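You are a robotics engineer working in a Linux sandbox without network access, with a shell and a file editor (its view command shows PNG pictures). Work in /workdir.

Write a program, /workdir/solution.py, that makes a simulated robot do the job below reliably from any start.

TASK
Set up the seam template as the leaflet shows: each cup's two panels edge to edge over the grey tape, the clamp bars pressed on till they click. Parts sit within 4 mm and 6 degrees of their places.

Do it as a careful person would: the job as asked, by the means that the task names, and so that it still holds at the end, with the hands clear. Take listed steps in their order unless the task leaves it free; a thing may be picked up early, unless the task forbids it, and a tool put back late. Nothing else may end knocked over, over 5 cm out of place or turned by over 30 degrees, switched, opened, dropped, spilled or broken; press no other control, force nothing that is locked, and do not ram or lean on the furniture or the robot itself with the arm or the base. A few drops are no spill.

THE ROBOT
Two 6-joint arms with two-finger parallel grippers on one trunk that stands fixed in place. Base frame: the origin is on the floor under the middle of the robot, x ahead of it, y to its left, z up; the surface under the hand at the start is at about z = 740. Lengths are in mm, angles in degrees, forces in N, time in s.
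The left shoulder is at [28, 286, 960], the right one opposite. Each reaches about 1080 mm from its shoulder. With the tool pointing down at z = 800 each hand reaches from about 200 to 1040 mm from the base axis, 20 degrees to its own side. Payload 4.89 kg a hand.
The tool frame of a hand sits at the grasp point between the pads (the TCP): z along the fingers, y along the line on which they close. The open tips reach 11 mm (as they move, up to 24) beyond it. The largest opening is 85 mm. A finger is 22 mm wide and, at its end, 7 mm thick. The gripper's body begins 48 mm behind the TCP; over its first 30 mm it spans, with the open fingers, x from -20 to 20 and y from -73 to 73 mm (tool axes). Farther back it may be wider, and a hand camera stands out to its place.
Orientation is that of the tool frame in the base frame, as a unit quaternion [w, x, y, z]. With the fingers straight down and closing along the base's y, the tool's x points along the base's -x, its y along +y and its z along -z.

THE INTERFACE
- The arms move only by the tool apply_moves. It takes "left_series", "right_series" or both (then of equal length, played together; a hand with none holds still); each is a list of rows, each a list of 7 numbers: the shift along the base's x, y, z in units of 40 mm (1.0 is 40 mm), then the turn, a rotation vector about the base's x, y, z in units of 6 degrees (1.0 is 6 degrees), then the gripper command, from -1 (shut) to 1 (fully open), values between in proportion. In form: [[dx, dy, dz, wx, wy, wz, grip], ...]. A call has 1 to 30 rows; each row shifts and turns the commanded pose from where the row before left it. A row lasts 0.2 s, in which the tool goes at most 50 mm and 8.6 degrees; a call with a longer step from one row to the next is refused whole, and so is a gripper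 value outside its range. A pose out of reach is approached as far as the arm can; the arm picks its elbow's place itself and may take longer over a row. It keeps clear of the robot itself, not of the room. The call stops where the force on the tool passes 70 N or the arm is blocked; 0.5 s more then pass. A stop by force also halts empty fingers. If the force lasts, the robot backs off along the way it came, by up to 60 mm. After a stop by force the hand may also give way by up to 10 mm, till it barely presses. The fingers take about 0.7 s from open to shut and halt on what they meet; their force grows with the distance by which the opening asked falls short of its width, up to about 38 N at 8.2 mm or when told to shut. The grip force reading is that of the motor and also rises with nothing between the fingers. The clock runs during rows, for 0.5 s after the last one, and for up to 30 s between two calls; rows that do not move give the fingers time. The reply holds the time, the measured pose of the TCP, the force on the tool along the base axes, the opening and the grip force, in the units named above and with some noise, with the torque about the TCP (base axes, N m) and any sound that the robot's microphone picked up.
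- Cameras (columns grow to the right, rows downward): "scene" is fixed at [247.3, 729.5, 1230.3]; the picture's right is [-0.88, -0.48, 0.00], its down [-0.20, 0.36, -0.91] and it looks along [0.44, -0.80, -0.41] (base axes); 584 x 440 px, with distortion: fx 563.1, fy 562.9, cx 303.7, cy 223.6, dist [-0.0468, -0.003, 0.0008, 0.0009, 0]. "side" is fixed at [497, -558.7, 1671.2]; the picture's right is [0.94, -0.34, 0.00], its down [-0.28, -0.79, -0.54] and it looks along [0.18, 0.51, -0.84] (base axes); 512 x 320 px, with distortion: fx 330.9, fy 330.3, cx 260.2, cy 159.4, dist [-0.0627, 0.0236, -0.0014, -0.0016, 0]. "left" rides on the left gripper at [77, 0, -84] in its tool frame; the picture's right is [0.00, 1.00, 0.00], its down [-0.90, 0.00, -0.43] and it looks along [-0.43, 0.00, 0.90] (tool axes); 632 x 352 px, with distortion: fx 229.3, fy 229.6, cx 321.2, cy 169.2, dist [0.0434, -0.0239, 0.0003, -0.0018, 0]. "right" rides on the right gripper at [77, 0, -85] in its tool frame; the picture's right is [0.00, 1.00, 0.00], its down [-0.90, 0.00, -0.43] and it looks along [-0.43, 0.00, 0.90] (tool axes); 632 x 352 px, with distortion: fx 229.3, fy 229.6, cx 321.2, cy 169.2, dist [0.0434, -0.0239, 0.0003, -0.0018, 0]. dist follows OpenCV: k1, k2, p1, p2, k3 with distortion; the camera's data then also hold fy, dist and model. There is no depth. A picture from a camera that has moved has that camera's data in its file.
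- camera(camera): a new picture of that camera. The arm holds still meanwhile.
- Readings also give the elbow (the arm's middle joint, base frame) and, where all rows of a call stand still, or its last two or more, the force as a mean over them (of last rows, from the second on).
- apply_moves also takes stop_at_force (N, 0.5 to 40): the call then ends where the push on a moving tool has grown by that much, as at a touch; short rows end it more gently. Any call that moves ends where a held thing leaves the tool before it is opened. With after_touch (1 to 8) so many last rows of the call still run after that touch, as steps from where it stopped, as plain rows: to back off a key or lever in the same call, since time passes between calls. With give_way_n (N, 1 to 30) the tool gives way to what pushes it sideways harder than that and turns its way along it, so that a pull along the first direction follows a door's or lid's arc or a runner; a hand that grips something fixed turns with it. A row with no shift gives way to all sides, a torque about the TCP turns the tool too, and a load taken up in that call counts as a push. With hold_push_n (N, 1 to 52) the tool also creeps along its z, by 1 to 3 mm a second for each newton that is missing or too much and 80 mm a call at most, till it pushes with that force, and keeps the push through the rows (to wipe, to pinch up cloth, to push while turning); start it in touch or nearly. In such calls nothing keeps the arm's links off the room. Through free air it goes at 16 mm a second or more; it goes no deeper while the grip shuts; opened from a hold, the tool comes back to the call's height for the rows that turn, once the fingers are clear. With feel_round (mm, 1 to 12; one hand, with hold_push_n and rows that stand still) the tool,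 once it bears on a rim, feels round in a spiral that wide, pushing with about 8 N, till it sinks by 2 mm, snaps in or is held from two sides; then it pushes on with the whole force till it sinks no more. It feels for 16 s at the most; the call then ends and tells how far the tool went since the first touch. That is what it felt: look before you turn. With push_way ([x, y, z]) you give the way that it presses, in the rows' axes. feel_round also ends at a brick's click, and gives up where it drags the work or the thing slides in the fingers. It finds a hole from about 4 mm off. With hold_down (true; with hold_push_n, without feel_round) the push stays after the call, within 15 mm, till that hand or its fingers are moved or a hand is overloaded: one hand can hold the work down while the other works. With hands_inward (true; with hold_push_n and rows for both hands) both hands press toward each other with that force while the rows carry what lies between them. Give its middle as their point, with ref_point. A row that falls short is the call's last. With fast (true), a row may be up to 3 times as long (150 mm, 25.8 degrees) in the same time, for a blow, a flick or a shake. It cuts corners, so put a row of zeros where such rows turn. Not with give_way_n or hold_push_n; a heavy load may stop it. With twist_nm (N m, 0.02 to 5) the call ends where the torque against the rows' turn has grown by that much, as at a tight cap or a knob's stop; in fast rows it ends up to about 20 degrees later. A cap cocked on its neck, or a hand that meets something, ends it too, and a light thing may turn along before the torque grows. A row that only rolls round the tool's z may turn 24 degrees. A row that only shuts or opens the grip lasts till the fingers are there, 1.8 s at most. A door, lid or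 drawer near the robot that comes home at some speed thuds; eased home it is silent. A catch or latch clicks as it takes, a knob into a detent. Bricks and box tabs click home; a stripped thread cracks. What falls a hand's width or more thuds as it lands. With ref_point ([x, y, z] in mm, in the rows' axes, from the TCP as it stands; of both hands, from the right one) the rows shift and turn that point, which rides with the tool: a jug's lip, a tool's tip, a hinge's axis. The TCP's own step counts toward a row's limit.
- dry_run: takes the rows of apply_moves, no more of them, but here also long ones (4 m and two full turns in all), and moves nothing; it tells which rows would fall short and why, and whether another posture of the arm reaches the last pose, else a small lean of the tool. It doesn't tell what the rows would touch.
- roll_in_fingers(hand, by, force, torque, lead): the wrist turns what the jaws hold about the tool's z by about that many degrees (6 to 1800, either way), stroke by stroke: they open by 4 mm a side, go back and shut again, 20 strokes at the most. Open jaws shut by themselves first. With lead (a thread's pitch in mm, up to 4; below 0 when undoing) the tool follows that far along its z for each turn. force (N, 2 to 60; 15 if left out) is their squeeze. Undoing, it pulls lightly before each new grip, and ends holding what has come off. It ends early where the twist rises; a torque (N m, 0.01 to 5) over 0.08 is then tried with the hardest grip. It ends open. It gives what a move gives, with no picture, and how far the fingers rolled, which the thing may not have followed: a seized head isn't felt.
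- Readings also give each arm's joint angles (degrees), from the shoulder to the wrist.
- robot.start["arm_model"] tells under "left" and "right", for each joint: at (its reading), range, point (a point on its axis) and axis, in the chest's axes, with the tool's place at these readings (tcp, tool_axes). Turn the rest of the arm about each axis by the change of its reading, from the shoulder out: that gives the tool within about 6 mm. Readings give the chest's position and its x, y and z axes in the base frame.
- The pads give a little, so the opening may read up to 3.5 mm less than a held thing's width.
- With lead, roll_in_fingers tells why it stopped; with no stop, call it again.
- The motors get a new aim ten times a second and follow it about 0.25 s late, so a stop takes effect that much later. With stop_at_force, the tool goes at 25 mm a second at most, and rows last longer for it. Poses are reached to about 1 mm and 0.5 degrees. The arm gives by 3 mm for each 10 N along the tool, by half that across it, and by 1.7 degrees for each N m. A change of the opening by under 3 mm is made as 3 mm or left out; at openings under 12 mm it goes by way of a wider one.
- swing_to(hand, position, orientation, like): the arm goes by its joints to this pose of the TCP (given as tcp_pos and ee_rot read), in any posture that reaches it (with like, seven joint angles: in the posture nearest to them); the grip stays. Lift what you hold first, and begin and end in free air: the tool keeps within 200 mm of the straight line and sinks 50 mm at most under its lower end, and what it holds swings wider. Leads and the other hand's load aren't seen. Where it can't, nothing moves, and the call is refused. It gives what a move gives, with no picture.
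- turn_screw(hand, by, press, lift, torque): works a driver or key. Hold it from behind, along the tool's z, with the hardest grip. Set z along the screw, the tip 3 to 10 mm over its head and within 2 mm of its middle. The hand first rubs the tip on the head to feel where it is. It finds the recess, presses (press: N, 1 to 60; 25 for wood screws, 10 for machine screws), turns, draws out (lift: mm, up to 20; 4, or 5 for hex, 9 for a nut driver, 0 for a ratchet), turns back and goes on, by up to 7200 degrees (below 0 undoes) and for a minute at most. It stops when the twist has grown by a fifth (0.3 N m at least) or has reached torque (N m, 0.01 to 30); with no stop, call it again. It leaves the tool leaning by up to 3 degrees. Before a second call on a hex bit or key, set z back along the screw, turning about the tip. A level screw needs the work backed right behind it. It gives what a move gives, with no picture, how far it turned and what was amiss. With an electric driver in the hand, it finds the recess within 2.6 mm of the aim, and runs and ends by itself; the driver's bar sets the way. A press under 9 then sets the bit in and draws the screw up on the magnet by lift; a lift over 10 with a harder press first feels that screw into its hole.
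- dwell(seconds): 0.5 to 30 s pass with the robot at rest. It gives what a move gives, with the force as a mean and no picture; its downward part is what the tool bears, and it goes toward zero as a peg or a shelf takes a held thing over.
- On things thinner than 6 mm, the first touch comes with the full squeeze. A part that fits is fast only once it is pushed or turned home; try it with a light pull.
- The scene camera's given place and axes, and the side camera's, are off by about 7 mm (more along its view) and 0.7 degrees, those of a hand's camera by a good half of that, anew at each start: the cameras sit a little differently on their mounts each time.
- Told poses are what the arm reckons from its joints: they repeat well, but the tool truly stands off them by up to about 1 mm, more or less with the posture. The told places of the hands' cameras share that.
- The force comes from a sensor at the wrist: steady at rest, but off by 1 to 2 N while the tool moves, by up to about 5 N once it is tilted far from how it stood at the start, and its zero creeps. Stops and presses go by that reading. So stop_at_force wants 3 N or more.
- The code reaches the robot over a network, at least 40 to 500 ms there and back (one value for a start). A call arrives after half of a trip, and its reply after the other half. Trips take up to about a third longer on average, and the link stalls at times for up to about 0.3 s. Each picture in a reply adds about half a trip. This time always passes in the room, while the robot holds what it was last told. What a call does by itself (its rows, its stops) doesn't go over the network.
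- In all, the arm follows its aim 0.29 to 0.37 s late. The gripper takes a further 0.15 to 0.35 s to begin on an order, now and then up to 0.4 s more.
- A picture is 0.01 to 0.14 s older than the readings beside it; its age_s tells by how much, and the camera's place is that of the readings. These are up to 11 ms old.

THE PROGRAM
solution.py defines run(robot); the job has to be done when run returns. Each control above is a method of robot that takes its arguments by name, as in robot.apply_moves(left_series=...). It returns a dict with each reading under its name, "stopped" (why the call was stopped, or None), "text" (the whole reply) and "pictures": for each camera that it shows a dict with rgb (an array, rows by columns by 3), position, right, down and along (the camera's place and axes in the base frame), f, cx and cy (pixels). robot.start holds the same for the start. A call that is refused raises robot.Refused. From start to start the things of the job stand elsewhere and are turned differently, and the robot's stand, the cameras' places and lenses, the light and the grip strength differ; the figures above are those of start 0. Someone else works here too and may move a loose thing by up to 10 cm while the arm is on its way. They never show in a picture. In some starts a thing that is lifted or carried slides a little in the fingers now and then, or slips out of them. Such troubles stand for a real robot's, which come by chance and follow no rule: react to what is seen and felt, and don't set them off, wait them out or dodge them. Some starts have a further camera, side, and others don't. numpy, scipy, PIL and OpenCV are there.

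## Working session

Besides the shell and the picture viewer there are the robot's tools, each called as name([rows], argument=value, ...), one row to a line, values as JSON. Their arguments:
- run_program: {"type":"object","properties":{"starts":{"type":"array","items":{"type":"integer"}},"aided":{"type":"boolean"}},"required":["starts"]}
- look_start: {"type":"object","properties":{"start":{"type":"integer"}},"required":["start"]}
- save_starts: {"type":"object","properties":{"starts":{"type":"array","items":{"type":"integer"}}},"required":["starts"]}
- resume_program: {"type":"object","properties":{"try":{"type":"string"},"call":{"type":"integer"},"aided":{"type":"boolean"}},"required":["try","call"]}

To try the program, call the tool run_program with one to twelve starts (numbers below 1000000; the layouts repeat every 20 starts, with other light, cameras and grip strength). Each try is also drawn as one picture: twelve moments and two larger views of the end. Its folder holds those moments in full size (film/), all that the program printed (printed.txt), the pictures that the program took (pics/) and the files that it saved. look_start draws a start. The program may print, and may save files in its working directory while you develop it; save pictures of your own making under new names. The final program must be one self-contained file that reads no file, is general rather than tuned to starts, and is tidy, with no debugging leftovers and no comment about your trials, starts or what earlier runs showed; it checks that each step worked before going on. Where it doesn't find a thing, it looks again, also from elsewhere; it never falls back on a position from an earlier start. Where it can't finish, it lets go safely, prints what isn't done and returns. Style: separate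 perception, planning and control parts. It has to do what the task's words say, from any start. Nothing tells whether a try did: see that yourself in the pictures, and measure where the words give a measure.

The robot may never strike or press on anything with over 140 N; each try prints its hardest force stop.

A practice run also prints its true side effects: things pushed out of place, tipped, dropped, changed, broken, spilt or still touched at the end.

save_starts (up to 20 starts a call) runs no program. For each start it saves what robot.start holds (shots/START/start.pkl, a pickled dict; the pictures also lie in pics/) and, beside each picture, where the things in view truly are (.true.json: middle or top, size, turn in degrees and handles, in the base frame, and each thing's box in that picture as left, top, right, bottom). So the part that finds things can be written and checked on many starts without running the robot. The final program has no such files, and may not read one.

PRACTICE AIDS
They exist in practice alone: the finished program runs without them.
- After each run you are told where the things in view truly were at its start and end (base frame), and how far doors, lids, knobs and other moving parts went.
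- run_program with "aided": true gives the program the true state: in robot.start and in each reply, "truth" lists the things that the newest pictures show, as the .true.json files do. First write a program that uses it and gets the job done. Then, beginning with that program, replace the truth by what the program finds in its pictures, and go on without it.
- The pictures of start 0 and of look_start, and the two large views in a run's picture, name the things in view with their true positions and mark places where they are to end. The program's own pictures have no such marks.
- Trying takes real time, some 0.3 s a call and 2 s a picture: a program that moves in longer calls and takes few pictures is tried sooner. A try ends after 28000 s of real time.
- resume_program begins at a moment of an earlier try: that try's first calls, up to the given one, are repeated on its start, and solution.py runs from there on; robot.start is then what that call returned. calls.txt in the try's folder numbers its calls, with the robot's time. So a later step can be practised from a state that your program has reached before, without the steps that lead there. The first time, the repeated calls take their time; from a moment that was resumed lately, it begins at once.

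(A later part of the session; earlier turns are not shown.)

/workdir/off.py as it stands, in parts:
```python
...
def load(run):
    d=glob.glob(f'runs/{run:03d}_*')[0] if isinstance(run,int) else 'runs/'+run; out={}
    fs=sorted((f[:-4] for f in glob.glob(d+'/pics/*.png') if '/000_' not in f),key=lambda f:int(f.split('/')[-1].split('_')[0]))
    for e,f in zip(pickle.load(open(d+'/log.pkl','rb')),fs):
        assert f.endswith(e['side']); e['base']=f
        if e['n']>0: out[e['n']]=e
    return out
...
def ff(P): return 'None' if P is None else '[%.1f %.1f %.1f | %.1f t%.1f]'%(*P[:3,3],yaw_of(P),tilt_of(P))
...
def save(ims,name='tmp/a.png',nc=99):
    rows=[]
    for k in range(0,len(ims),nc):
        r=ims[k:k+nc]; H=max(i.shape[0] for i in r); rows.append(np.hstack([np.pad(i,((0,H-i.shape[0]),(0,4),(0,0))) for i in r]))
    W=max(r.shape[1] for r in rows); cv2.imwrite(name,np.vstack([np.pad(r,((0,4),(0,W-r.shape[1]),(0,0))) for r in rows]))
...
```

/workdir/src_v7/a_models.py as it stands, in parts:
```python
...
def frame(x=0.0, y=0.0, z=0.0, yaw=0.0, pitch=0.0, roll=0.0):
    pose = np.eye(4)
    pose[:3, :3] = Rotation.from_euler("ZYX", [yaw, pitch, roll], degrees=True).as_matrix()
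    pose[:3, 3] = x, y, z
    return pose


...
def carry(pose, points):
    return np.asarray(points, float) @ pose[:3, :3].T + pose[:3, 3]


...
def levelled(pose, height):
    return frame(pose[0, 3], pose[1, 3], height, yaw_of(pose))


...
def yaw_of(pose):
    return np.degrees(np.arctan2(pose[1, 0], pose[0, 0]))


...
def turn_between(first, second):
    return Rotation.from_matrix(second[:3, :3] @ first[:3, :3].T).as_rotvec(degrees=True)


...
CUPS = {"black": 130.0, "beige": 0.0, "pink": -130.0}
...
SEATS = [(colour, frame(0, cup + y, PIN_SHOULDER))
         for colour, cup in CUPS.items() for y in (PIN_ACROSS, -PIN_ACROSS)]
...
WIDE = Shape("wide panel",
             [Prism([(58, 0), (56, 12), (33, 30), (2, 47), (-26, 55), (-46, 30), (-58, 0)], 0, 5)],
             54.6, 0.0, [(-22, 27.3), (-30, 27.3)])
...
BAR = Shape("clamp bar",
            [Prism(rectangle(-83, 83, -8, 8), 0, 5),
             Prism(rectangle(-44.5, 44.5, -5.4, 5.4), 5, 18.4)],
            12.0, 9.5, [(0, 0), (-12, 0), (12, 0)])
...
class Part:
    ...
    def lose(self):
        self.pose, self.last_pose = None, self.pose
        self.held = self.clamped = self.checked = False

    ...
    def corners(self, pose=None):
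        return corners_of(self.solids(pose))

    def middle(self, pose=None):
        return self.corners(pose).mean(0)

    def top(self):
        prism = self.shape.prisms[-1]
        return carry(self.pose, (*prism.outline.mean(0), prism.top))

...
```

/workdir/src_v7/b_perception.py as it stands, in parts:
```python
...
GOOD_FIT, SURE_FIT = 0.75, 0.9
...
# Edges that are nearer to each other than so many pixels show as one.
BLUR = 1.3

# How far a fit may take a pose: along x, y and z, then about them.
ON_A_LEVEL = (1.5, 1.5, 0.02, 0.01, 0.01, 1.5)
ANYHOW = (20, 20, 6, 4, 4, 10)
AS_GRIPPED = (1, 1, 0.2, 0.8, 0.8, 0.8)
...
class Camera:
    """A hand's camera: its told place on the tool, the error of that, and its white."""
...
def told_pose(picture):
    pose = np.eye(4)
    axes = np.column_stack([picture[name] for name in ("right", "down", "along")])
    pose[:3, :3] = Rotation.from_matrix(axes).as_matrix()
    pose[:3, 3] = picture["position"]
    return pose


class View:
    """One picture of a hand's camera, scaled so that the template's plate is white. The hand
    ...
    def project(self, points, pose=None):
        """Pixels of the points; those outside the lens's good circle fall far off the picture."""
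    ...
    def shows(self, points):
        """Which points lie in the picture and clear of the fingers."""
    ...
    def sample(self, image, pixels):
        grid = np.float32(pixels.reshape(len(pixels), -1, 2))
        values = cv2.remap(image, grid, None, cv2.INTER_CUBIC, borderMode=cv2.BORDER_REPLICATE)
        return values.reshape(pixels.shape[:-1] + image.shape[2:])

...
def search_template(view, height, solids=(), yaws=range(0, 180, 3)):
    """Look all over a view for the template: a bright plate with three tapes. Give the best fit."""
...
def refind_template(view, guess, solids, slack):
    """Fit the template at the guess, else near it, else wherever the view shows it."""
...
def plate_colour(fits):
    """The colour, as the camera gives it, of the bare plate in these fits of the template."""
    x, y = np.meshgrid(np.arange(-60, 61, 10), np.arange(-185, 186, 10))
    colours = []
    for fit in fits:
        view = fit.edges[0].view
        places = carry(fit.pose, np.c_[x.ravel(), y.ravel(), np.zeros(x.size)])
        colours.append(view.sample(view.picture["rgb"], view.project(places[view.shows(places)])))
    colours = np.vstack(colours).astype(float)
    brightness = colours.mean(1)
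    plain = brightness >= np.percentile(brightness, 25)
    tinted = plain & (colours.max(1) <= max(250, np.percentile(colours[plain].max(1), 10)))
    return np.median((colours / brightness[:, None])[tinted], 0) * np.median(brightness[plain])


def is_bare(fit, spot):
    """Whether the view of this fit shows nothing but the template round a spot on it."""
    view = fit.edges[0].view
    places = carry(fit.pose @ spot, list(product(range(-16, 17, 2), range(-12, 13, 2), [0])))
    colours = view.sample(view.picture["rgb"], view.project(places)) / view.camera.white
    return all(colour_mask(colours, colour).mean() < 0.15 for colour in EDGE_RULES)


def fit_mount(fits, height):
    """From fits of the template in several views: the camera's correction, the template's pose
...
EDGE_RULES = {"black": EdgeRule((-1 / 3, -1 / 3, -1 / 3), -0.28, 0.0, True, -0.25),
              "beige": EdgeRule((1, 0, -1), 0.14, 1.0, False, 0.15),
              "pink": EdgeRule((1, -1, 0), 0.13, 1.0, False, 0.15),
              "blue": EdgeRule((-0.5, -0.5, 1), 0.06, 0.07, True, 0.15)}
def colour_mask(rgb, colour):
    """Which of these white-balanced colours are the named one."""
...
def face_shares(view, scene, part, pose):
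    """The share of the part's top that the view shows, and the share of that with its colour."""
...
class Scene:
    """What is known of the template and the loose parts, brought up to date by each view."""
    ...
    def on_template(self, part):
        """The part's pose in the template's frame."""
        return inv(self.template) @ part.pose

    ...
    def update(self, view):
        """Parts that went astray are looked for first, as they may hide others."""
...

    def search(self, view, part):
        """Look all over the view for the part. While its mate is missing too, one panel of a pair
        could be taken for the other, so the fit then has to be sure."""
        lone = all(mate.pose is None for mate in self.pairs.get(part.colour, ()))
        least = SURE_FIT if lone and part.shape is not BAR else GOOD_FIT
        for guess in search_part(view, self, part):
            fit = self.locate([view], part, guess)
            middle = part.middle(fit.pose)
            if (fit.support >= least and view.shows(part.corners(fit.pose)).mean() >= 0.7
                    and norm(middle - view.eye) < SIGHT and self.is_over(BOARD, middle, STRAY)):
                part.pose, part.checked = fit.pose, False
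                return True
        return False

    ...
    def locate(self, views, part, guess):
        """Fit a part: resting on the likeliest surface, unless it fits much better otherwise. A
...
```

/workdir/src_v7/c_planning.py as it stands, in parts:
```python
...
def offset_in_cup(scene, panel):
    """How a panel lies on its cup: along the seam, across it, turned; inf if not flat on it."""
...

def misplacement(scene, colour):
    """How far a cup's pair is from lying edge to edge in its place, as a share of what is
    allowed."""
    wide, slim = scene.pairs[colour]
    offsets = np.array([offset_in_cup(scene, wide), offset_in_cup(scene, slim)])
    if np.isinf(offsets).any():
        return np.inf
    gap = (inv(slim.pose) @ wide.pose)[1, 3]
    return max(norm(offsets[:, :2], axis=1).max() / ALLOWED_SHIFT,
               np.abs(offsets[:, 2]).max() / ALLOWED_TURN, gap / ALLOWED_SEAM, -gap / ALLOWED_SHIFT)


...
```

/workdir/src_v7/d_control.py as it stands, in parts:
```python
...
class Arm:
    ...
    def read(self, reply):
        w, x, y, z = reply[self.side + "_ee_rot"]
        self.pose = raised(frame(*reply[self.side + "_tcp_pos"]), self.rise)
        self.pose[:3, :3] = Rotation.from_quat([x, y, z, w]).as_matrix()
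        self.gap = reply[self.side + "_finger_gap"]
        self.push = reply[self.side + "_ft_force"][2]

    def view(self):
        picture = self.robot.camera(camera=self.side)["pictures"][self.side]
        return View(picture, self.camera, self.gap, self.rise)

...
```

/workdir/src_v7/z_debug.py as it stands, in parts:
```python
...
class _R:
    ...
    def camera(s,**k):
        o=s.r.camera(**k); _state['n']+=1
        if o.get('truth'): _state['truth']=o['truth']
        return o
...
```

View /workdir/tmp/a.png

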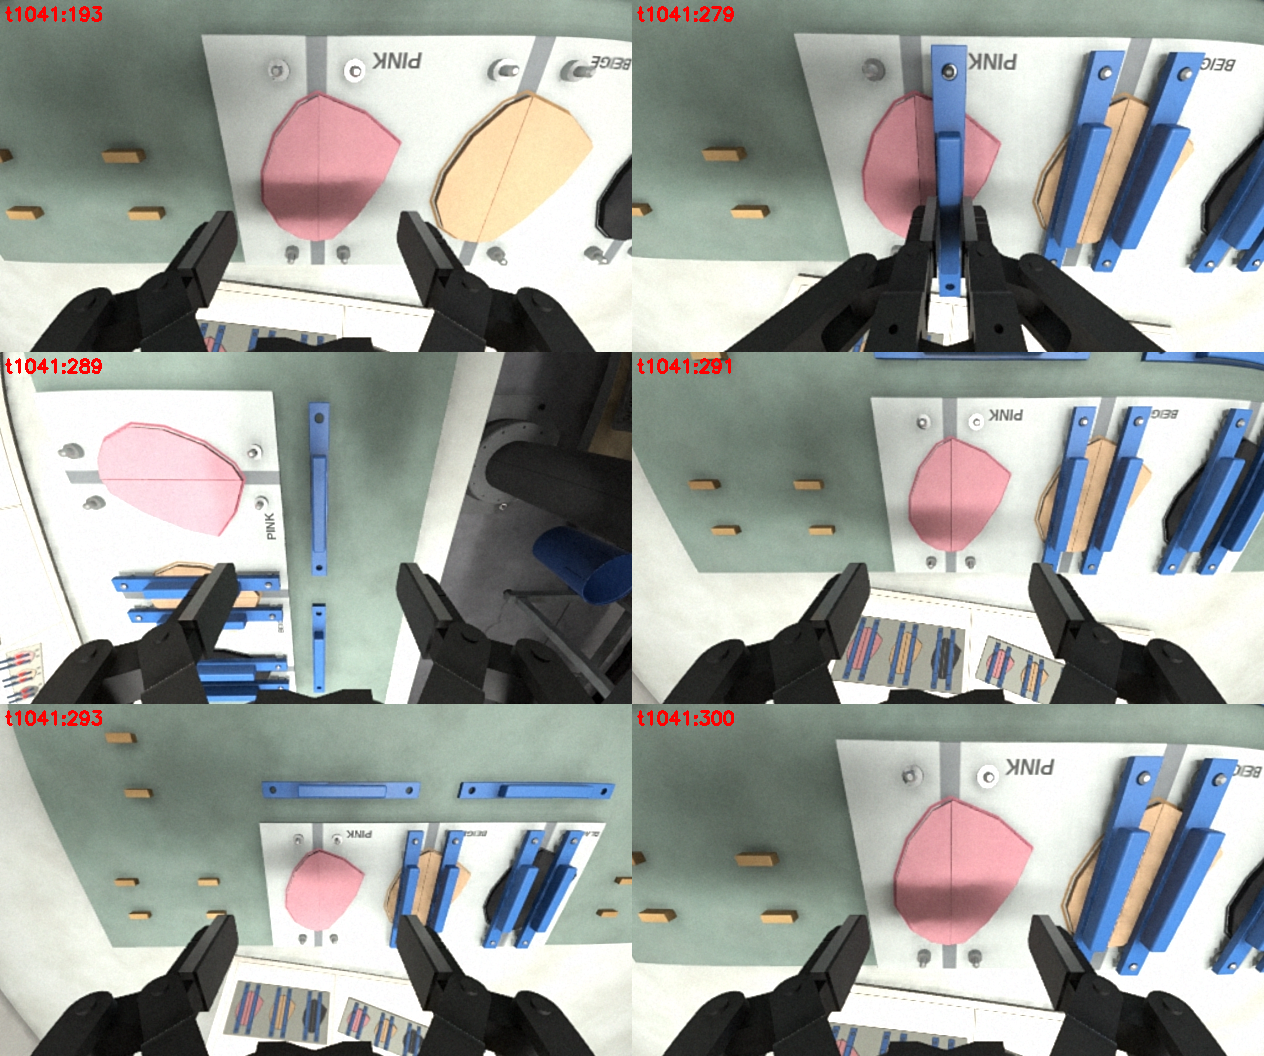

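```bash
cd /workdir && cat > rep.py <<'EOF'
# offline replay helpers for runs of the clean program
from off import *
def pics(run):
    d='runs/'+run
    fs=sorted((f[:-5] for f in glob.glob(d+'/pics/*.json') if '.true' not in f and ('left' in f or 'right' in f)),key=lambda f:int(f.split('/')[-1].split('_')[0]))
    out=[]
    for f in fs:
        p=json.load(open(f+'.json')); p['rgb']=cv2.imread(f+'.png')[:,:,::-1].copy(); b=f.split('/')[-1].split('_'); out.append((int(b[0]),b[1],p))
    return out
_st=pickle.load(open('shots/0/start.pkl','rb'))
def mount(side):
    w,x,y,z=_st[side+'_ee_rot']; T=frame(*_st[side+'_tcp_pos']); T[:3,:3]=Rotation.from_quat([x,y,z,w]).as_matrix()
    return inv(T)@told_pose(_st['pictures'][side])
def cams(P):
    out={}; T=None
    for side in('left','right'):
        mine=[p for n,s,p in P if s==side and n>0][:5]
        first=[p for n,s,p in P if s==side][0]
        c=Camera.__new__(Camera); c.mount=mount(side); c.correction=np.eye(4); c.white=np.full(3,np.percentile(first['rgb'],95))
        if T is None: T=levelled(search_template(View(mine[-1],c,85,0),756).pose,756)
        fits=[f for f in (refind_template(View(p,c,85,0),T,[],ANYHOW) for p in mine) if f]
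        c.white=plate_colour(fits); c.correction,T,err=fit_mount(fits,756); out[side]=c
    return out,levelled(T,756)
EOF
cat > r7.py <<'EOF'
from rep import *
P=pics('035_start1041'); C,T=cams(P); print(ff(T),C['right'].white,C['left'].white)
s=Scene(); s.template=T
for c,y in CUPS.items():
    for p in s.pairs[c]: p.pose=T@frame(y=y)
for n,side,p in P:
    if n<190: continue
    v=View(p,C[side],85,0); line='%d %s'%(n,side[0])
    for q in (s.pairs['pink'][0],s.pairs['pink'][1],s.pairs['beige'][0]):
        seen,col=face_shares(v,s,q,q.pose)
        if seen>0.6:
            px=v.project(q.top()[None]); line+=' | %s %.2f %.2f %s'%(str(q)[:10],seen,col,v.sample(cv2.blur(p['rgb'],(7,7)),px)[0])
    print(line)
EOF
python r7.py
```

```text
[784.2 5.6 756.0 | 0.1 t0.0] [252.24 257.46 248.8 ] [214.14 224.11 217.69]
193 r | pink wide  1.00 1.00 [165 112 115] | pink slim  1.00 1.00 [149 100 102] | beige wide 1.00 1.00 [254 235 186]
198 l | beige wide 0.94 1.00 [254 228 181]
205 l | beige wide 1.00 1.00 [232 202 159]
214 l
222 l | pink wide  0.81 1.00 [232 172 180] | beige wide 1.00 1.00 [202 173 136]
231 r | pink wide  1.00 1.00 [253 197 205] | pink slim  1.00 1.00 [254 195 202]
234 r | pink wide  1.00 0.00 [254 219 229] | pink slim  0.95 0.01 [254 217 226]
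242 r | pink wide  1.00 1.00 [144  96  99] | pink slim  1.00 1.00 [195 133 139] | beige wide 1.00 0.27 [ 77 118 181]
252 r | pink wide  1.00 1.00 [254 188 196] | pink slim  1.00 1.00 [254 193 200]
260 r | pink wide  0.96 1.00 [140  94  97] | pink slim  1.00 1.00 [149  98 102] | beige wide 1.00 0.33 [ 73 117 180]
271 r | pink wide  1.00 0.04 [254 215 224] | pink slim  1.00 0.71 [254 212 220]
279 r | pink wide  1.00 0.29 [ 75 116 179] | pink slim  1.00 0.99 [166 112 116] | beige wide 1.00 0.26 [44 53 76]
289 r | pink wide  1.00 0.02 [255 224 232] | pink slim  1.00 0.06 [254 222 232]
291 r | pink wide  1.00 1.00 [237 166 173] | pink slim  1.00 1.00 [205 142 148] | beige wide 1.00 0.25 [46 54 78]
293 r | pink wide  1.00 1.00 [254 187 195] | pink slim  1.00 1.00 [254 190 198] | beige wide 1.00 0.26 [53 68 97]
295 r | pink wide  0.88 1.00 [254 189 197] | beige wide 1.00 0.37 [ 86 139 208]
297 r | pink wide  1.00 1.00 [228 160 167] | pink slim  1.00 1.00 [198 138 142] | beige wide 1.00 0.26 [41 49 69]
300 r | pink wide  1.00 1.00 [169 114 118] | pink slim  1.00 1.00 [157 106 108] | beige wide 1.00 0.36 [44 58 88]
302 r | pink wide  1.00 1.00 [254 202 210] | pink slim  1.00 1.00 [254 198 205]
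309 r | pink wide  1.00 0.26 [ 64 101 158] | pink slim  1.00 1.00 [149  99 103] | beige wide 1.00 0.26 [40 48 68]
318 r
325 r | pink wide  1.00 0.35 [ 75 119 183] | pink slim  1.00 0.18 [ 69 109 170] | beige wide 1.00 0.27 [44 59 87]
335 r | pink wide  1.00 0.33 [ 80 129 199] | pink slim  1.00 0.29 [ 67 101 159] | beige wide 1.00 0.36 [43 58 85]
337 r | pink wide  1.00 0.30 [19 32 54] | pink slim  1.00 0.50 [15 23 40] | beige wide 1.00 0.30 [ 69 109 170]
341 l | beige wide 1.00 0.31 [34 51 78]
```

```bash
cd /workdir && nproc && cat > colset.py <<'EOF'
# raw colours on the true tops of the panels (on risers at first; on the cups once all are laid)
from rep import *
from multiprocessing import Pool
def one(run):
    P=pics(run); C,T=cams(P); out=[]
    s=Scene(); s.template=T
    homes={'black':((10,270),(10,-370)),'beige':((10,370),(-145,-320)),'pink':((-145,320),(10,-270))}
    idx=[i for i,(n,side,p) in enumerate(P) if n>0]
    # first picture over a bar
    def blue_held(p,side):
        v=View(p,C[side],12,0); return colour_mask(v.rgb[90:130,312:330],'blue').mean()>0.8
    first=next(i for i in idx[10:] if blue_held(P[i][2],P[i][1]))
    for i in idx[:10]+list(range(first-1,len(P))):
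        n,side,p=P[i]; v=View(p,C[side],85,0)
        for c,y in CUPS.items():
            for q,h in zip(s.pairs[c],homes[c]):
                q.pose=T@frame(y=y) if i>=first-1 else T@frame(h[0],h[1]+(-27.5 if q.shape is WIDE else 20.5))
        for q in s.parts[:6]:
            prism=q.shape.prisms[-1]; middle=prism.corners.mean(0)
            places=carry(q.pose,np.vstack([middle+k*(prism.points-middle) for k in (0.3,0.65)]))
            seen=v.shows(places)&View(p,C[side],12,0).shows(places)
            if seen.mean()<0.65 or norm(q.middle()-v.eye)>460: continue
            raw=v.sample(cv2.blur(np.float32(p['rgb']),(3,3)),v.project(places[seen]))
            if colour_mask(raw/C[side].white,'blue').mean()>0.01: continue
            out.append(dict(run=run,n=n,colour=q.colour,raw=raw,white=C[side].white,dist=norm(q.middle()-v.eye)))
    return out,(run,C,T)
if __name__=='__main__':
    runs=[d[5:] for d in sorted(glob.glob('runs/0*_start10[0-9][0-9]'))]
    R=Pool(4).map(one,runs); pickle.dump((sum((r[0] for r in R),[]),{r[1][0]:([(k,vars(c)) for k,c in r[1][1].items()],r[1][2]) for r in R}),open('tmp/col.pkl','wb'))
EOF
time python colset.py && cat > coleval.py <<'EOF'
from rep import *
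D,K=pickle.load(open('tmp/col.pkl','rb'))
for c in CUPS:
    X=[d for d in D if d['colour']==c]; sh=np.array([colour_mask(d['raw']/d['white'],c).mean() for d in X])
    print(c,len(X),'<.45:',(sh<.45).sum(),'<.7',(sh<.7).sum(),'<.95',(sh<.95).sum())
    for i in np.argsort(sh)[:14]: d=X[i]; print('   ',d['run'],d['n'],'%.2f'%sh[i],np.median(d['raw'],0).round(),d['white'].round(),int(d['dist']))
W=np.array([c['white'] for k in K.values() for _,c in k[0]]); print(np.percentile(W.mean(1),[0,10,50,90,100]),(W/W[:,1:2]).min(0),(W/W[:,1:2]).max(0))
EOF
python coleval.py
```

```text
2
black 362 <.45: 42 <.7 46 <.95 56
    035_start1040 3 0.00 [141. 144. 124.] [220. 210. 191.] 321
    035_start1040 9 0.00 [167. 160. 144.] [220. 210. 191.] 219
    030_start1037 203 0.00 [103. 118. 112.] [160. 168. 169.] 216
    030_start1037 9 0.00 [124. 130. 130.] [160. 168. 169.] 218
    029_start1029 202 0.00 [201. 163. 129.] [163. 163. 159.] 327
    030_start1037 14 0.00 [87. 99. 94.] [160. 168. 169.] 184
    029_start1029 12 0.00 [186. 183. 174.] [163. 163. 159.] 211
    025_start1013 218 0.00 [227. 185. 138.] [185. 182. 168.] 287
    025_start1013 12 0.00 [186. 181. 163.] [185. 182. 168.] 208
    025_start1013 199 0.00 [224. 221. 205.] [185. 182. 168.] 252
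    025_start1011 4 0.00 [155. 165. 162.] [211. 218. 217.] 330
    025_start1011 252 0.00 [141. 150. 146.] [211. 218. 217.] 155
    025_start1011 267 0.00 [196. 204. 203.] [211. 218. 217.] 183
    025_start1011 9 0.00 [156. 162. 161.] [211. 218. 217.] 228
beige 623 <.45: 36 <.7 40 <.95 45
    035_start1040 6 0.00 [ 99. 102.  88.] [220. 210. 191.] 236
    035_start1040 3 0.00 [145. 148. 128.] [220. 210. 191.] 351
    035_start1040 219 0.00 [139. 132. 120.] [220. 210. 191.] 182
    035_start1040 9 0.00 [44. 40. 36.] [220. 210. 191.] 289
    035_start1040 219 0.00 [207. 198. 180.] [220. 210. 191.] 202
    030_start1037 6 0.00 [78. 88. 84.] [160. 168. 169.] 238
    030_start1037 9 0.00 [26. 26. 27.] [160. 168. 169.] 289
    030_start1037 203 0.00 [163. 171. 172.] [160. 168. 169.] 244
    030_start1037 203 0.00 [104. 110. 113.] [160. 168. 169.] 225
    030_start1037 4 0.00 [108. 119. 115.] [160. 168. 169.] 353
    029_start1029 14 0.00 [9. 8. 8.] [163. 163. 159.] 386
    026_start1011 4 0.00 [132. 150. 142.] [211. 218. 217.] 362
    026_start1016 6 0.00 [181. 181. 171.] [173. 175. 167.] 338
    026_start1016 14 0.00 [28. 28. 26.] [173. 175. 167.] 396
pink 1036 <.45: 38 <.7 42 <.95 44
    035_start1046 4 0.00 [47. 47. 43.] [190. 189. 178.] 389
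    035_start1046 6 0.00 [93. 98. 86.] [190. 189. 178.] 270
    035_start1040 219 0.00 [22. 20. 18.] [220. 210. 191.] 255
    035_start1040 219 0.00 [31. 29. 26.] [220. 210. 191.] 290
    035_start1040 3 0.00 [140. 133. 119.] [220. 210. 191.] 289
    035_start1040 9 0.00 [116. 120. 102.] [220. 210. 191.] 254
    035_start1041 234 0.00 [254. 220. 229.] [252. 257. 249.] 373
    026_start1011 4 0.00 [117. 134. 127.] [211. 218. 217.] 294
    026_start1016 6 0.00 [119. 109.  96.] [173. 175. 167.] 271
    026_start1016 4 0.00 [46. 47. 44.] [173. 175. 167.] 391
    029_start1029 6 0.00 [75. 81. 74.] [163. 163. 159.] 264
    029_start1029 4 0.00 [34. 33. 33.] [163. 163. 159.] 386
    030_start1037 203 0.00 [24. 24. 24.] [160. 168. 169.] 326
    030_start1037 203 0.00 [28. 29. 29.] [160. 168. 169.] 292
[151.01 168.29 187.32 220.6  252.83] [0.89 1.   0.91] [1.05 1.   1.04]/workdir/core.py:586: RuntimeWarning: invalid value encountered in divide
  return np.median((colours / brightness[:, None])[tinted], 0) * np.median(brightness[plain])

real	3m20.799s
user	6m30.660s
sys	0m3.690s
```

```bash
cd /workdir && sed -i 's/if T is None: T=levelled(search_template(View(mine\[-1\],c,85,0),756).pose,756)/if T is None: T=levelled(max((search_template(View(q,c,85,0),756) for q in (first,mine[0],mine[-1])),key=lambda f:f.support*(f.count>150)).pose,756)/' rep.py && cat > coleval.py <<'EOF'
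from rep import *
D,K=pickle.load(open('tmp/col.pkl','rb'))
good={r for r,(c,T) in K.items() if abs(yaw_of(T))<1 and min(abs(T[0,3]-x) for x in(685,735,785))<3 and min(abs(T[1,3]-y) for y in(-45,5,55,105))<3}
print(len(good),len(K)); D=[d for d in D if d['run'] in good]
for c in CUPS:
    X=[d for d in D if d['colour']==c]; sh=np.array([colour_mask(d['raw']/d['white'],c).mean() for d in X])
    print(c,len(X),'<.45:',(sh<.45).sum(),'<.7',(sh<.7).sum(),'<.95',(sh<.95).sum())
    for i in np.argsort(sh)[:9]: d=X[i]; print('   ',d['run'],d['n'],'%.2f'%sh[i],np.median(d['raw'],0).round(),d['white'].round(),int(d['dist']))
    M=np.array([np.median(d['raw'],0) for d in X]); B=M/np.array([d['white'] for d in X])
    print('  raw green pct',np.percentile(M[:,1],[0,1,50,95,99,100]).round(),'bal green',np.percentile(B[:,1],[0,1,50,99,100]),'red clipped',(M[:,0]>250).mean().round(2))
    print('  r/g',np.percentile(B[:,0]/B[:,1],[0,1,50,99,100]),'b/g',np.percentile(B[:,2]/B[:,1],[0,1,50,99,100]))
    print('  brightest',[(X[i]['run'][-4:],X[i]['n'],M[i].round().tolist()) for i in np.argsort(-M[:,1])[:6]])
EOF
python coleval.py; grep -n "colour_mask" src/*.py
```

```text
61 61
black 362 <.45: 42 <.7 46 <.95 56
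    035_start1040 3 0.00 [141. 144. 124.] [220. 210. 191.] 321
    035_start1040 9 0.00 [167. 160. 144.] [220. 210. 191.] 219
    030_start1037 203 0.00 [103. 118. 112.] [160. 168. 169.] 216
    030_start1037 9 0.00 [124. 130. 130.] [160. 168. 169.] 218
    029_start1029 202 0.00 [201. 163. 129.] [163. 163. 159.] 327
    030_start1037 14 0.00 [87. 99. 94.] [160. 168. 169.] 184
    029_start1029 12 0.00 [186. 183. 174.] [163. 163. 159.] 211
    025_start1013 218 0.00 [227. 185. 138.] [185. 182. 168.] 287
    025_start1013 12 0.00 [186. 181. 163.] [185. 182. 168.] 208
  raw green pct [ 15.  19.  32. 163. 203. 223.] bal green [0.08 0.11 0.16 1.09 1.21] red clipped 0.0
  r/g [0.9  0.91 1.03 1.22 1.23] b/g [0.81 0.81 1.03 1.07 1.08]
  brightest [('1015', 217, [223.0, 223.0, 212.0]), ('1013', 199, [224.0, 221.0, 205.0]), ('1046', 213, [222.0, 218.0, 205.0]), ('1011', 267, [196.0, 204.0, 203.0]), ('1016', 248, [202.0, 202.0, 192.0]), ('1046', 249, [241.0, 198.0, 152.0])]
beige 623 <.45: 36 <.7 40 <.95 45
    035_start1040 6 0.00 [ 99. 102.  88.] [220. 210. 191.] 236
    035_start1040 3 0.00 [145. 148. 128.] [220. 210. 191.] 351
    035_start1040 219 0.00 [139. 132. 120.] [220. 210. 191.] 182
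    035_start1040 9 0.00 [44. 40. 36.] [220. 210. 191.] 289
    035_start1040 219 0.00 [207. 198. 180.] [220. 210. 191.] 202
    030_start1037 6 0.00 [78. 88. 84.] [160. 168. 169.] 238
    030_start1037 9 0.00 [26. 26. 27.] [160. 168. 169.] 289
    030_start1037 203 0.00 [163. 171. 172.] [160. 168. 169.] 244
    030_start1037 203 0.00 [104. 110. 113.] [160. 168. 169.] 225
  raw green pct [  8.  56. 157. 203. 223. 254.] bal green [0.05 0.31 0.83 1.05 1.16] red clipped 0.03
  r/g [0.9  0.93 1.23 1.28 1.3 ] b/g [0.76 0.77 0.8  1.   1.04]
  brightest [('1041', 234, [254.0, 254.0, 211.0]), ('1041', 193, [254.0, 234.0, 185.0]), ('1001', 214, [255.0, 229.0, 171.0]), ('1041', 198, [254.0, 228.0, 181.0]), ('1041', 193, [254.0, 226.0, 178.0]), ('1015', 217, [225.0, 225.0, 213.0])]
pink 1036 <.45: 38 <.7 42 <.95 44
    035_start1046 4 0.00 [47. 47. 43.] [190. 189. 178.] 389
    035_start1046 6 0.00 [93. 98. 86.] [190. 189. 178.] 270
    035_start1040 219 0.00 [22. 20. 18.] [220. 210. 191.] 255
    035_start1040 219 0.00 [31. 29. 26.] [220. 210. 191.] 290
    035_start1040 3 0.00 [140. 133. 119.] [220. 210. 191.] 289
    035_start1040 9 0.00 [116. 120. 102.] [220. 210. 191.] 254
    035_start1041 234 0.00 [254. 220. 229.] [252. 257. 249.] 373
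    026_start1011 4 0.00 [117. 134. 127.] [211. 218. 217.] 294
    026_start1016 6 0.00 [119. 109.  96.] [173. 175. 167.] 271
  raw green pct [ 20.  35. 118. 174. 194. 223.] bal green [0.1  0.17 0.62 0.85 0.93] red clipped 0.04
  r/g [0.9  0.95 1.48 1.56 1.58] b/g [0.93 0.96 1.08 1.1  1.1 ]
  brightest [('1041', 289, [254.0, 223.0, 232.0]), ('1041', 289, [254.0, 220.0, 229.0]), ('1041', 234, [254.0, 220.0, 229.0]), ('1041', 271, [254.0, 216.0, 224.0]), ('1041', 234, [254.0, 216.0, 224.0]), ('1041', 271, [254.0, 210.0, 218.0])]
src/b_perception.py:321:    return all(colour_mask(colours, colour).mean() < 0.15 for colour in EDGE_RULES)
src/b_perception.py:354:def colour_mask(rgb, colour):
src/b_perception.py:375:    return seen.mean(), colour_mask(colours, part.colour).mean()
src/b_perception.py:459:    marked = colour_mask(rgb, part.colour) & shown
```

```bash
cd /workdir && python - <<'EOF'
from rep import *
D,K=pickle.load(open('tmp/col.pkl','rb'))
bad=[]
for r,(cs,T) in K.items():
    for side,c in cs:
        m=norm(c['correction'][:3,3]); a=norm(turn_between(np.eye(4),c['correction']))
        if m>12 or a>2: bad.append(r); print(r,side,round(m,1),round(a,1))
EOF
sed -i 's/^print(len(good),len(K)); /good={r for r in good if all(norm(c["correction"][:3,3])<12 and norm(turn_between(np.eye(4),c["correction"]))<2 for _,c in K[r][0])}; print(len(good),len(K)); /' coleval.py && python coleval.py
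```

```text
025_start1011 left 104.6 3.5
025_start1013 left 81.3 26.8
025_start1015 left 104.4 3.5
025_start1019 left 65.7 0.3
026_start1011 left 104.4 3.4
026_start1016 left 83.2 27.3
029_start1029 left 81.6 26.9
030_start1037 left 109.0 0.3
035_start1040 left 120.2 0.7
035_start1046 left 84.6 27.5
51 61
black 295 <.45: 0 <.7 0 <.95 2
    035_start1045 216 0.80 [60. 59. 61.] [206. 210. 206.] 242
    031_start1034 230 0.95 [55. 56. 57.] [205. 214. 214.] 280
    035_start1048 235 0.95 [53. 48. 47.] [191. 183. 173.] 250
    030_start1034 230 0.96 [55. 55. 57.] [205. 213. 214.] 281
    030_start1031 232 0.96 [46. 46. 50.] [180. 187. 191.] 288
    025_start1018 221 0.97 [56. 55. 55.] [211. 214. 206.] 234
    024_start1005 221 0.98 [23. 21. 20.] [165. 161. 149.] 164
    029_start1020 6 0.98 [23. 22. 21.] [174. 176. 167.] 256
    030_start1039 241 0.98 [52. 52. 52.] [196. 203. 197.] 233
  raw green pct [15. 19. 31. 48. 55. 59.] bal green [0.08 0.1  0.16 0.26 0.28] red clipped 0.0
  r/g [0.98 0.99 1.03 1.06 1.08] b/g [0.98 1.   1.03 1.07 1.08]
  brightest [('1045', 216, [60.0, 59.0, 61.0]), ('1034', 230, [55.0, 56.0, 57.0]), ('1034', 230, [55.0, 55.0, 57.0]), ('1018', 221, [56.0, 55.0, 55.0]), ('1001', 232, [58.0, 53.0, 50.0]), ('1039', 241, [52.0, 52.0, 52.0])]
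beige 532 <.45: 1 <.7 1 <.95 2
    035_start1041 234 0.05 [254. 254. 211.] [252. 257. 249.] 405
    024_start1001 214 0.74 [255. 229. 171.] [230. 220. 202.] 298
    035_start1045 241 0.98 [109.  85.  64.] [258. 255. 245.] 176
    031_start1032 241 0.99 [146. 123.  97.] [177. 187. 185.] 170
    030_start1032 263 0.99 [151. 127. 100.] [177. 187. 186.] 170
    029_start1027 240 0.99 [130. 105.  83.] [151. 154. 155.] 167
    029_start1020 241 1.00 [86. 66. 48.] [179. 178. 167.] 178
    026_start1014 283 1.00 [153. 124.  99.] [175. 178. 179.] 179
    025_start1014 277 1.00 [139. 113.  90.] [174. 178. 179.] 177
  raw green pct [ 56.  65. 157. 200. 222. 254.] bal green [0.31 0.36 0.84 1.02 1.07] red clipped 0.03
  r/g [1.02 1.15 1.23 1.28 1.3 ] b/g [0.76 0.77 0.8  0.82 0.86]
  brightest [('1041', 234, [254.0, 254.0, 211.0]), ('1041', 193, [254.0, 234.0, 185.0]), ('1001', 214, [255.0, 229.0, 171.0]), ('1041', 198, [254.0, 228.0, 181.0]), ('1041', 193, [254.0, 226.0, 178.0]), ('1034', 265, [255.0, 224.0, 184.0])]
pink 862 <.45: 5 <.7 5 <.95 6
    035_start1041 234 0.00 [254. 220. 229.] [252. 257. 249.] 373
    035_start1041 234 0.01 [254. 216. 224.] [252. 257. 249.] 364
    035_start1041 289 0.02 [254. 223. 232.] [252. 257. 249.] 244
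    035_start1041 271 0.04 [254. 216. 224.] [252. 257. 249.] 215
    035_start1041 289 0.06 [254. 220. 229.] [252. 257. 249.] 235
    035_start1041 271 0.71 [254. 210. 218.] [252. 257. 249.] 204
    024_start1006 294 1.00 [98. 68. 71.] [176. 188. 184.] 170
    029_start1023 280 1.00 [106.  67.  67.] [175. 171. 159.] 169
    024_start1007 282 1.00 [103.  71.  77.] [180. 191. 192.] 171
  raw green pct [ 51.  57. 120. 176. 195. 223.] bal green [0.29 0.31 0.64 0.84 0.87] red clipped 0.05
  r/g [1.16 1.31 1.48 1.56 1.58] b/g [1.05 1.06 1.08 1.1  1.1 ]
  brightest [('1041', 289, [254.0, 223.0, 232.0]), ('1041', 289, [254.0, 220.0, 229.0]), ('1041', 234, [254.0, 220.0, 229.0]), ('1041', 271, [254.0, 216.0, 224.0]), ('1041', 234, [254.0, 216.0, 224.0]), ('1041', 271, [254.0, 210.0, 218.0])]
```

```bash
cd /workdir && python - <<'EOF'
p='src/b_perception.py'
s=open(p).read()
def sub(a,b):
    global s
    assert s.count(a)==1,a
    s=s.replace(a,b)
sub('''def colour_mask(rgb, colour):
    """Which of these white-balanced colours are the named one."""
    red, green, blue = np.moveaxis(np.maximum(rgb, 0) + 0.02, -1, 0)
''','''def colour_mask(rgb, white, colour):
    """Which of these colours, balanced to that white, are the named one. Where glare has cut off
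    the red, it counts for the more, the farther the green or blue is from being cut off."""
    raw = rgb * white
    red, green, blue = np.moveaxis(np.maximum(rgb, 0) + 0.02, -1, 0)
    red = red + 2 * (raw[..., 0] > GLARE) * (255 - raw.min(-1)) / white[0]
''')
sub('''    colours = view.sample(view.picture["rgb"], view.project(places)) / view.camera.white
    return all(colour_mask(colours, colour).mean() < 0.15 for colour in EDGE_RULES)
''','''    white = view.camera.white
    colours = view.sample(view.picture["rgb"], view.project(places)) / white
    return all(colour_mask(colours, white, colour).mean() < 0.15 for colour in EDGE_RULES)
''')
sub("colour_mask(colours, part.colour).mean()","colour_mask(colours, view.camera.white, part.colour).mean()")
sub("colour_mask(rgb, part.colour) & shown","colour_mask(rgb, view.camera.white, part.colour) & shown")
sub('''BLUR = 1.3
''','''BLUR = 1.3

# A picture's values above this may be cut off.
GLARE = 250
''')
sub("max(250, np.percentile","max(GLARE, np.percentile")
sub('''    def search(self, view, part):
        """Look all over the view for the part. While its mate is missing too, one panel of a pair
        could be taken for the other, so the fit then has to be sure."""
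        lone = all(mate.pose is None for mate in self.pairs.get(part.colour, ()))
        least = SURE_FIT if lone and part.shape is not BAR else GOOD_FIT
''','''    def refind_pair(self, view, pair):
        """Panels that lie edge to edge are made out only together: try both where they were."""
        if any(panel.last_pose is None for panel in pair):
            return False
        for panel in pair:
            panel.pose = panel.last_pose
        fits = [self.locate([view], panel, panel.pose) for panel in pair]
        found = all(fit.support >= GOOD_FIT for fit in fits)
        for panel, fit in zip(pair, fits):
            panel.pose = fit.pose if found else None
        return found

    def search(self, view, part):
        """Look all over the view for the part. While its mate is missing too, one panel of a pair
        could be taken for the other, so the fit then has to be sure."""
        pair, least = self.pairs.get(part.colour), GOOD_FIT
        if pair and all(panel.pose is None for panel in pair):
            if self.refind_pair(view, pair):
                return True
            least = SURE_FIT
''')
open(p,'w').write(s)
EOF
./build.sh final && sed -i "s/colour_mask(d\['raw'\]\/d\['white'\],c)/colour_mask(d['raw']\/d['white'],d['white'],c)/" coleval.py && python coleval.py | grep -v "^  [rb]" | cut -c1-100 && cat > r8.py <<'EOF'
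from rep import *
D,K=pickle.load(open('tmp/col.pkl','rb'))
good={r for r in K if all(norm(c["correction"][:3,3])<12 and norm(turn_between(np.eye(4),c["correction"]))<2 for _,c in K[r][0])}
print('cross',{(a,b):max(colour_mask(d['raw']/d['white'],d['white'],b).mean() for d in D if d['colour']==a and d['run'] in good).round(2) for a in CUPS for b in CUPS if a!=b})
run='035_start1041'; P=pics(run); T=K[run][1]; C={}
for side,c in K[run][0]: C[side]=Camera.__new__(Camera); vars(C[side]).update(c)
ims=[]
for n,side,p in P:
    if n not in(193,231,234,271,289,291,293,295,297,300): continue
    v=View(p,C[side],85 if n not in(231,234,271) else 28,0)
    for lost in (False,True):
        s=Scene(); s.template=T
        for c,y in CUPS.items():
            for q in s.pairs[c]: q.pose=T@frame(y=y); q.clamped=c!='pink' and n>200
        for b,(c,seat) in zip(s.bars[:4],SEATS):
            if n>260: b.pose=T@seat; b.clamped=True
        if lost:
            for q in s.pairs['pink']: q.lose()
        s.update(v); print(n,'lost' if lost else 'known',[offset_in_cup(s,q).round(1).tolist() for q in s.pairs['pink']])
    if n in(234,289):
        im=p['rgb'][:,:,::-1].copy(); sm=cv2.blur(v.rgb,(3,3)); m=im.copy()
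        m[colour_mask(sm,C[side].white,'pink')]=(255,0,255); m[colour_mask(sm,C[side].white,'beige')]=(0,128,255); ims+=[im,m]
save(ims,nc=2)
EOF
python r8.py
```

```text
1971 core.py
51 61
black 295 <.45: 0 <.7 0 <.95 2
    035_start1045 216 0.80 [60. 59. 61.] [206. 210. 206.] 242
    031_start1034 230 0.95 [55. 56. 57.] [205. 214. 214.] 280
    035_start1048 235 0.95 [53. 48. 47.] [191. 183. 173.] 250
    030_start1034 230 0.96 [55. 55. 57.] [205. 213. 214.] 281
    030_start1031 232 0.96 [46. 46. 50.] [180. 187. 191.] 288
    025_start1018 221 0.97 [56. 55. 55.] [211. 214. 206.] 234
    024_start1005 221 0.98 [23. 21. 20.] [165. 161. 149.] 164
    029_start1020 6 0.98 [23. 22. 21.] [174. 176. 167.] 256
    030_start1039 241 0.98 [52. 52. 52.] [196. 203. 197.] 233
beige 532 <.45: 0 <.7 0 <.95 0
    035_start1045 241 0.98 [109.  85.  64.] [258. 255. 245.] 176
    035_start1041 234 0.98 [254. 254. 211.] [252. 257. 249.] 405
    031_start1032 241 0.99 [146. 123.  97.] [177. 187. 185.] 170
    030_start1032 263 0.99 [151. 127. 100.] [177. 187. 186.] 170
    029_start1027 240 0.99 [130. 105.  83.] [151. 154. 155.] 167
    029_start1020 241 1.00 [86. 66. 48.] [179. 178. 167.] 178
    025_start1014 277 1.00 [139. 113.  90.] [174. 178. 179.] 177
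    026_start1014 283 1.00 [153. 124.  99.] [175. 178. 179.] 179
    030_start1035 240 1.00 [84. 68. 53.] [167. 173. 176.] 171
pink 862 <.45: 0 <.7 0 <.95 0
    024_start1006 294 1.00 [98. 68. 71.] [176. 188. 184.] 170
    029_start1023 280 1.00 [106.  67.  67.] [175. 171. 159.] 169
    024_start1007 282 1.00 [103.  71.  77.] [180. 191. 192.] 171
    031_start1031 298 1.00 [135.  90. 100.] [218. 222. 227.] 175
    029_start1025 274 1.00 [105.  72.  78.] [171. 181. 181.] 168
    035_start1045 274 1.00 [154. 100. 103.] [258. 255. 245.] 177
    026_start1010 294 1.00 [156.  99. 100.] [242. 236. 221.] 173
    025_start1010 310 1.00 [160. 102. 103.] [242. 236. 221.] 174
    035_start1047 259 1.00 [108.  72.  75.] [220. 226. 222.] 212
cross {('black', 'beige'): np.float64(0.0), ('black', 'pink'): np.float64(0.0), ('beige', 'black'): np.float64(0.01), ('beige', 'pink'): np.float64(0.0), ('pink', 'black'): np.float64(0.0), ('pink', 'beige'): np.float64(0.0)}
193 known [[0.0, 0.0, 0.0], [0.0, 0.0, 0.0]]
193 lost [[-1.6, -0.4, -0.0], [-1.1, 0.4, 0.3]]
231 known [[0.0, 0.0, -0.0], [0.0, 0.0, -0.0]]
231 lost [[-3.6, 0.8, 0.7], [1.1, 1.2, 0.3]]
234 known [[0.0, 0.0, -0.0], [0.0, 0.0, -0.0]]
234 lost [[-4.0, 0.3, 0.8], [-1.4, -2.1, 0.6]]
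271 known [[0.0, 0.0, -0.0], [0.0, 0.0, -0.0]]
271 lost [[-1.4, 0.5, 0.3], [inf, inf, inf]]
289 known [[0.0, -0.0, -0.0], [0.0, -0.0, -0.0]]
289 lost [[-2.2, -0.6, -0.0], [-1.7, -0.5, -0.2]]
291 known [[0.0, 0.0, -0.0], [0.0, 0.0, -0.0]]
291 lost [[-1.0, -0.0, -0.0], [-1.1, 0.2, 0.0]]
293 known [[0.0, 0.0, -0.0], [0.0, 0.0, -0.0]]
293 lost [[-1.6, -0.1, 0.1], [-1.4, 0.7, 0.3]]
295 known [[0.0, 0.0, -0.0], [0.0, 0.0, -0.0]]
295 lost [[inf, inf, inf], [inf, inf, inf]]
297 known [[0.0, 0.0, -0.0], [0.0, 0.0, -0.0]]
297 lost [[-0.7, -0.2, 0.0], [-1.0, -0.1, 0.0]]
300 known [[0.0, 0.0, -0.0], [0.0, 0.0, -0.0]]
300 lost [[-1.6, -0.3, -0.0], [-0.8, 0.4, 0.7]]
```

View /workdir/tmp/a.png

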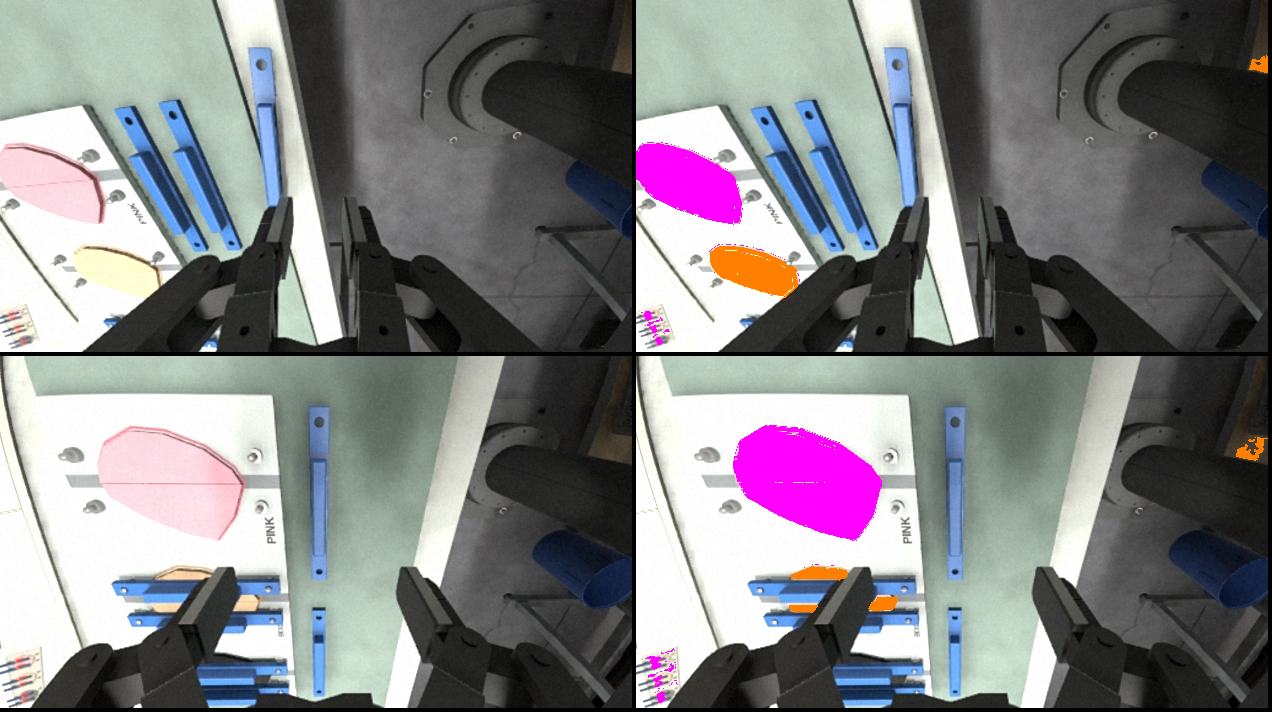

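```bash
cd /workdir && cat > r9.py <<'EOF'
from rep import *
D,K=pickle.load(open('tmp/col.pkl','rb'))
run='035_start1049'; P=pics(run); T=K[run][1]; C={}
for side,c in K[run][0]: C[side]=Camera.__new__(Camera); vars(C[side]).update(c)
ims=[]
for n,side,p in P:
    if n not in(187,196,221,230): continue
    v=View(p,C[side],85,0); s=Scene(); s.template=T
    for c,y in CUPS.items():
        for q in s.pairs[c]: q.pose=T@frame(y=y)
    if n in(187,221): s.pairs['pink'][1].pose=T@frame(-1,-145)
    s.update(v)
    for q in s.pairs['pink']:
        f=s.locate([v],q,q.pose); q.pose=f.pose; print(n,q,offset_in_cup(s,q).round(1),round(f.support,2),ff(s.on_template(q)))
    print('   misplacement',round(misplacement(s,'pink'),2))
    im=cv2.resize(p['rgb'][60:270,210:430,::-1],None,fx=2.7,fy=2.7,interpolation=cv2.INTER_CUBIC); cv2.putText(im,str(n),(5,20),0,.7,(0,0,255),2); ims.append(im)
save(ims,nc=2)
EOF
python r9.py
```

```text
187 pink wide panel [ 0.8 -2.  -0.1] 1.0 [0.8 -132.0 -0.0 | -0.1 t0.0]
187 pink slim panel [ -2.4 -15.2   1.2] 1.0 [-2.8 -145.3 -0.0 | 1.2 t0.0]
   misplacement 8.25
196 pink wide panel [0.9 0.7 0.1] 1.0 [0.9 -129.3 -0.0 | 0.1 t0.0]
196 pink slim panel [-1.7  2.1  0. ] 0.98 [-1.7 -127.9 -0.0 | 0.0 t0.0]
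   misplacement 0.67
221 pink wide panel [1.1 1.2 0.1] 1.0 [1.1 -128.8 -0.0 | 0.1 t0.0]
221 pink slim panel [ -1.3 -14.4   0. ] 1.0 [-1.3 -144.4 -0.0 | 0.0 t0.0]
   misplacement 9.79
230 pink wide panel [0.7 1.8 0.1] 1.0 [0.7 -128.2 -0.0 | 0.1 t0.0]
230 pink slim panel [0.  2.5 0.2] 1.0 [-0.1 -127.5 -0.0 | 0.2 t0.0]
   misplacement 0.62
```

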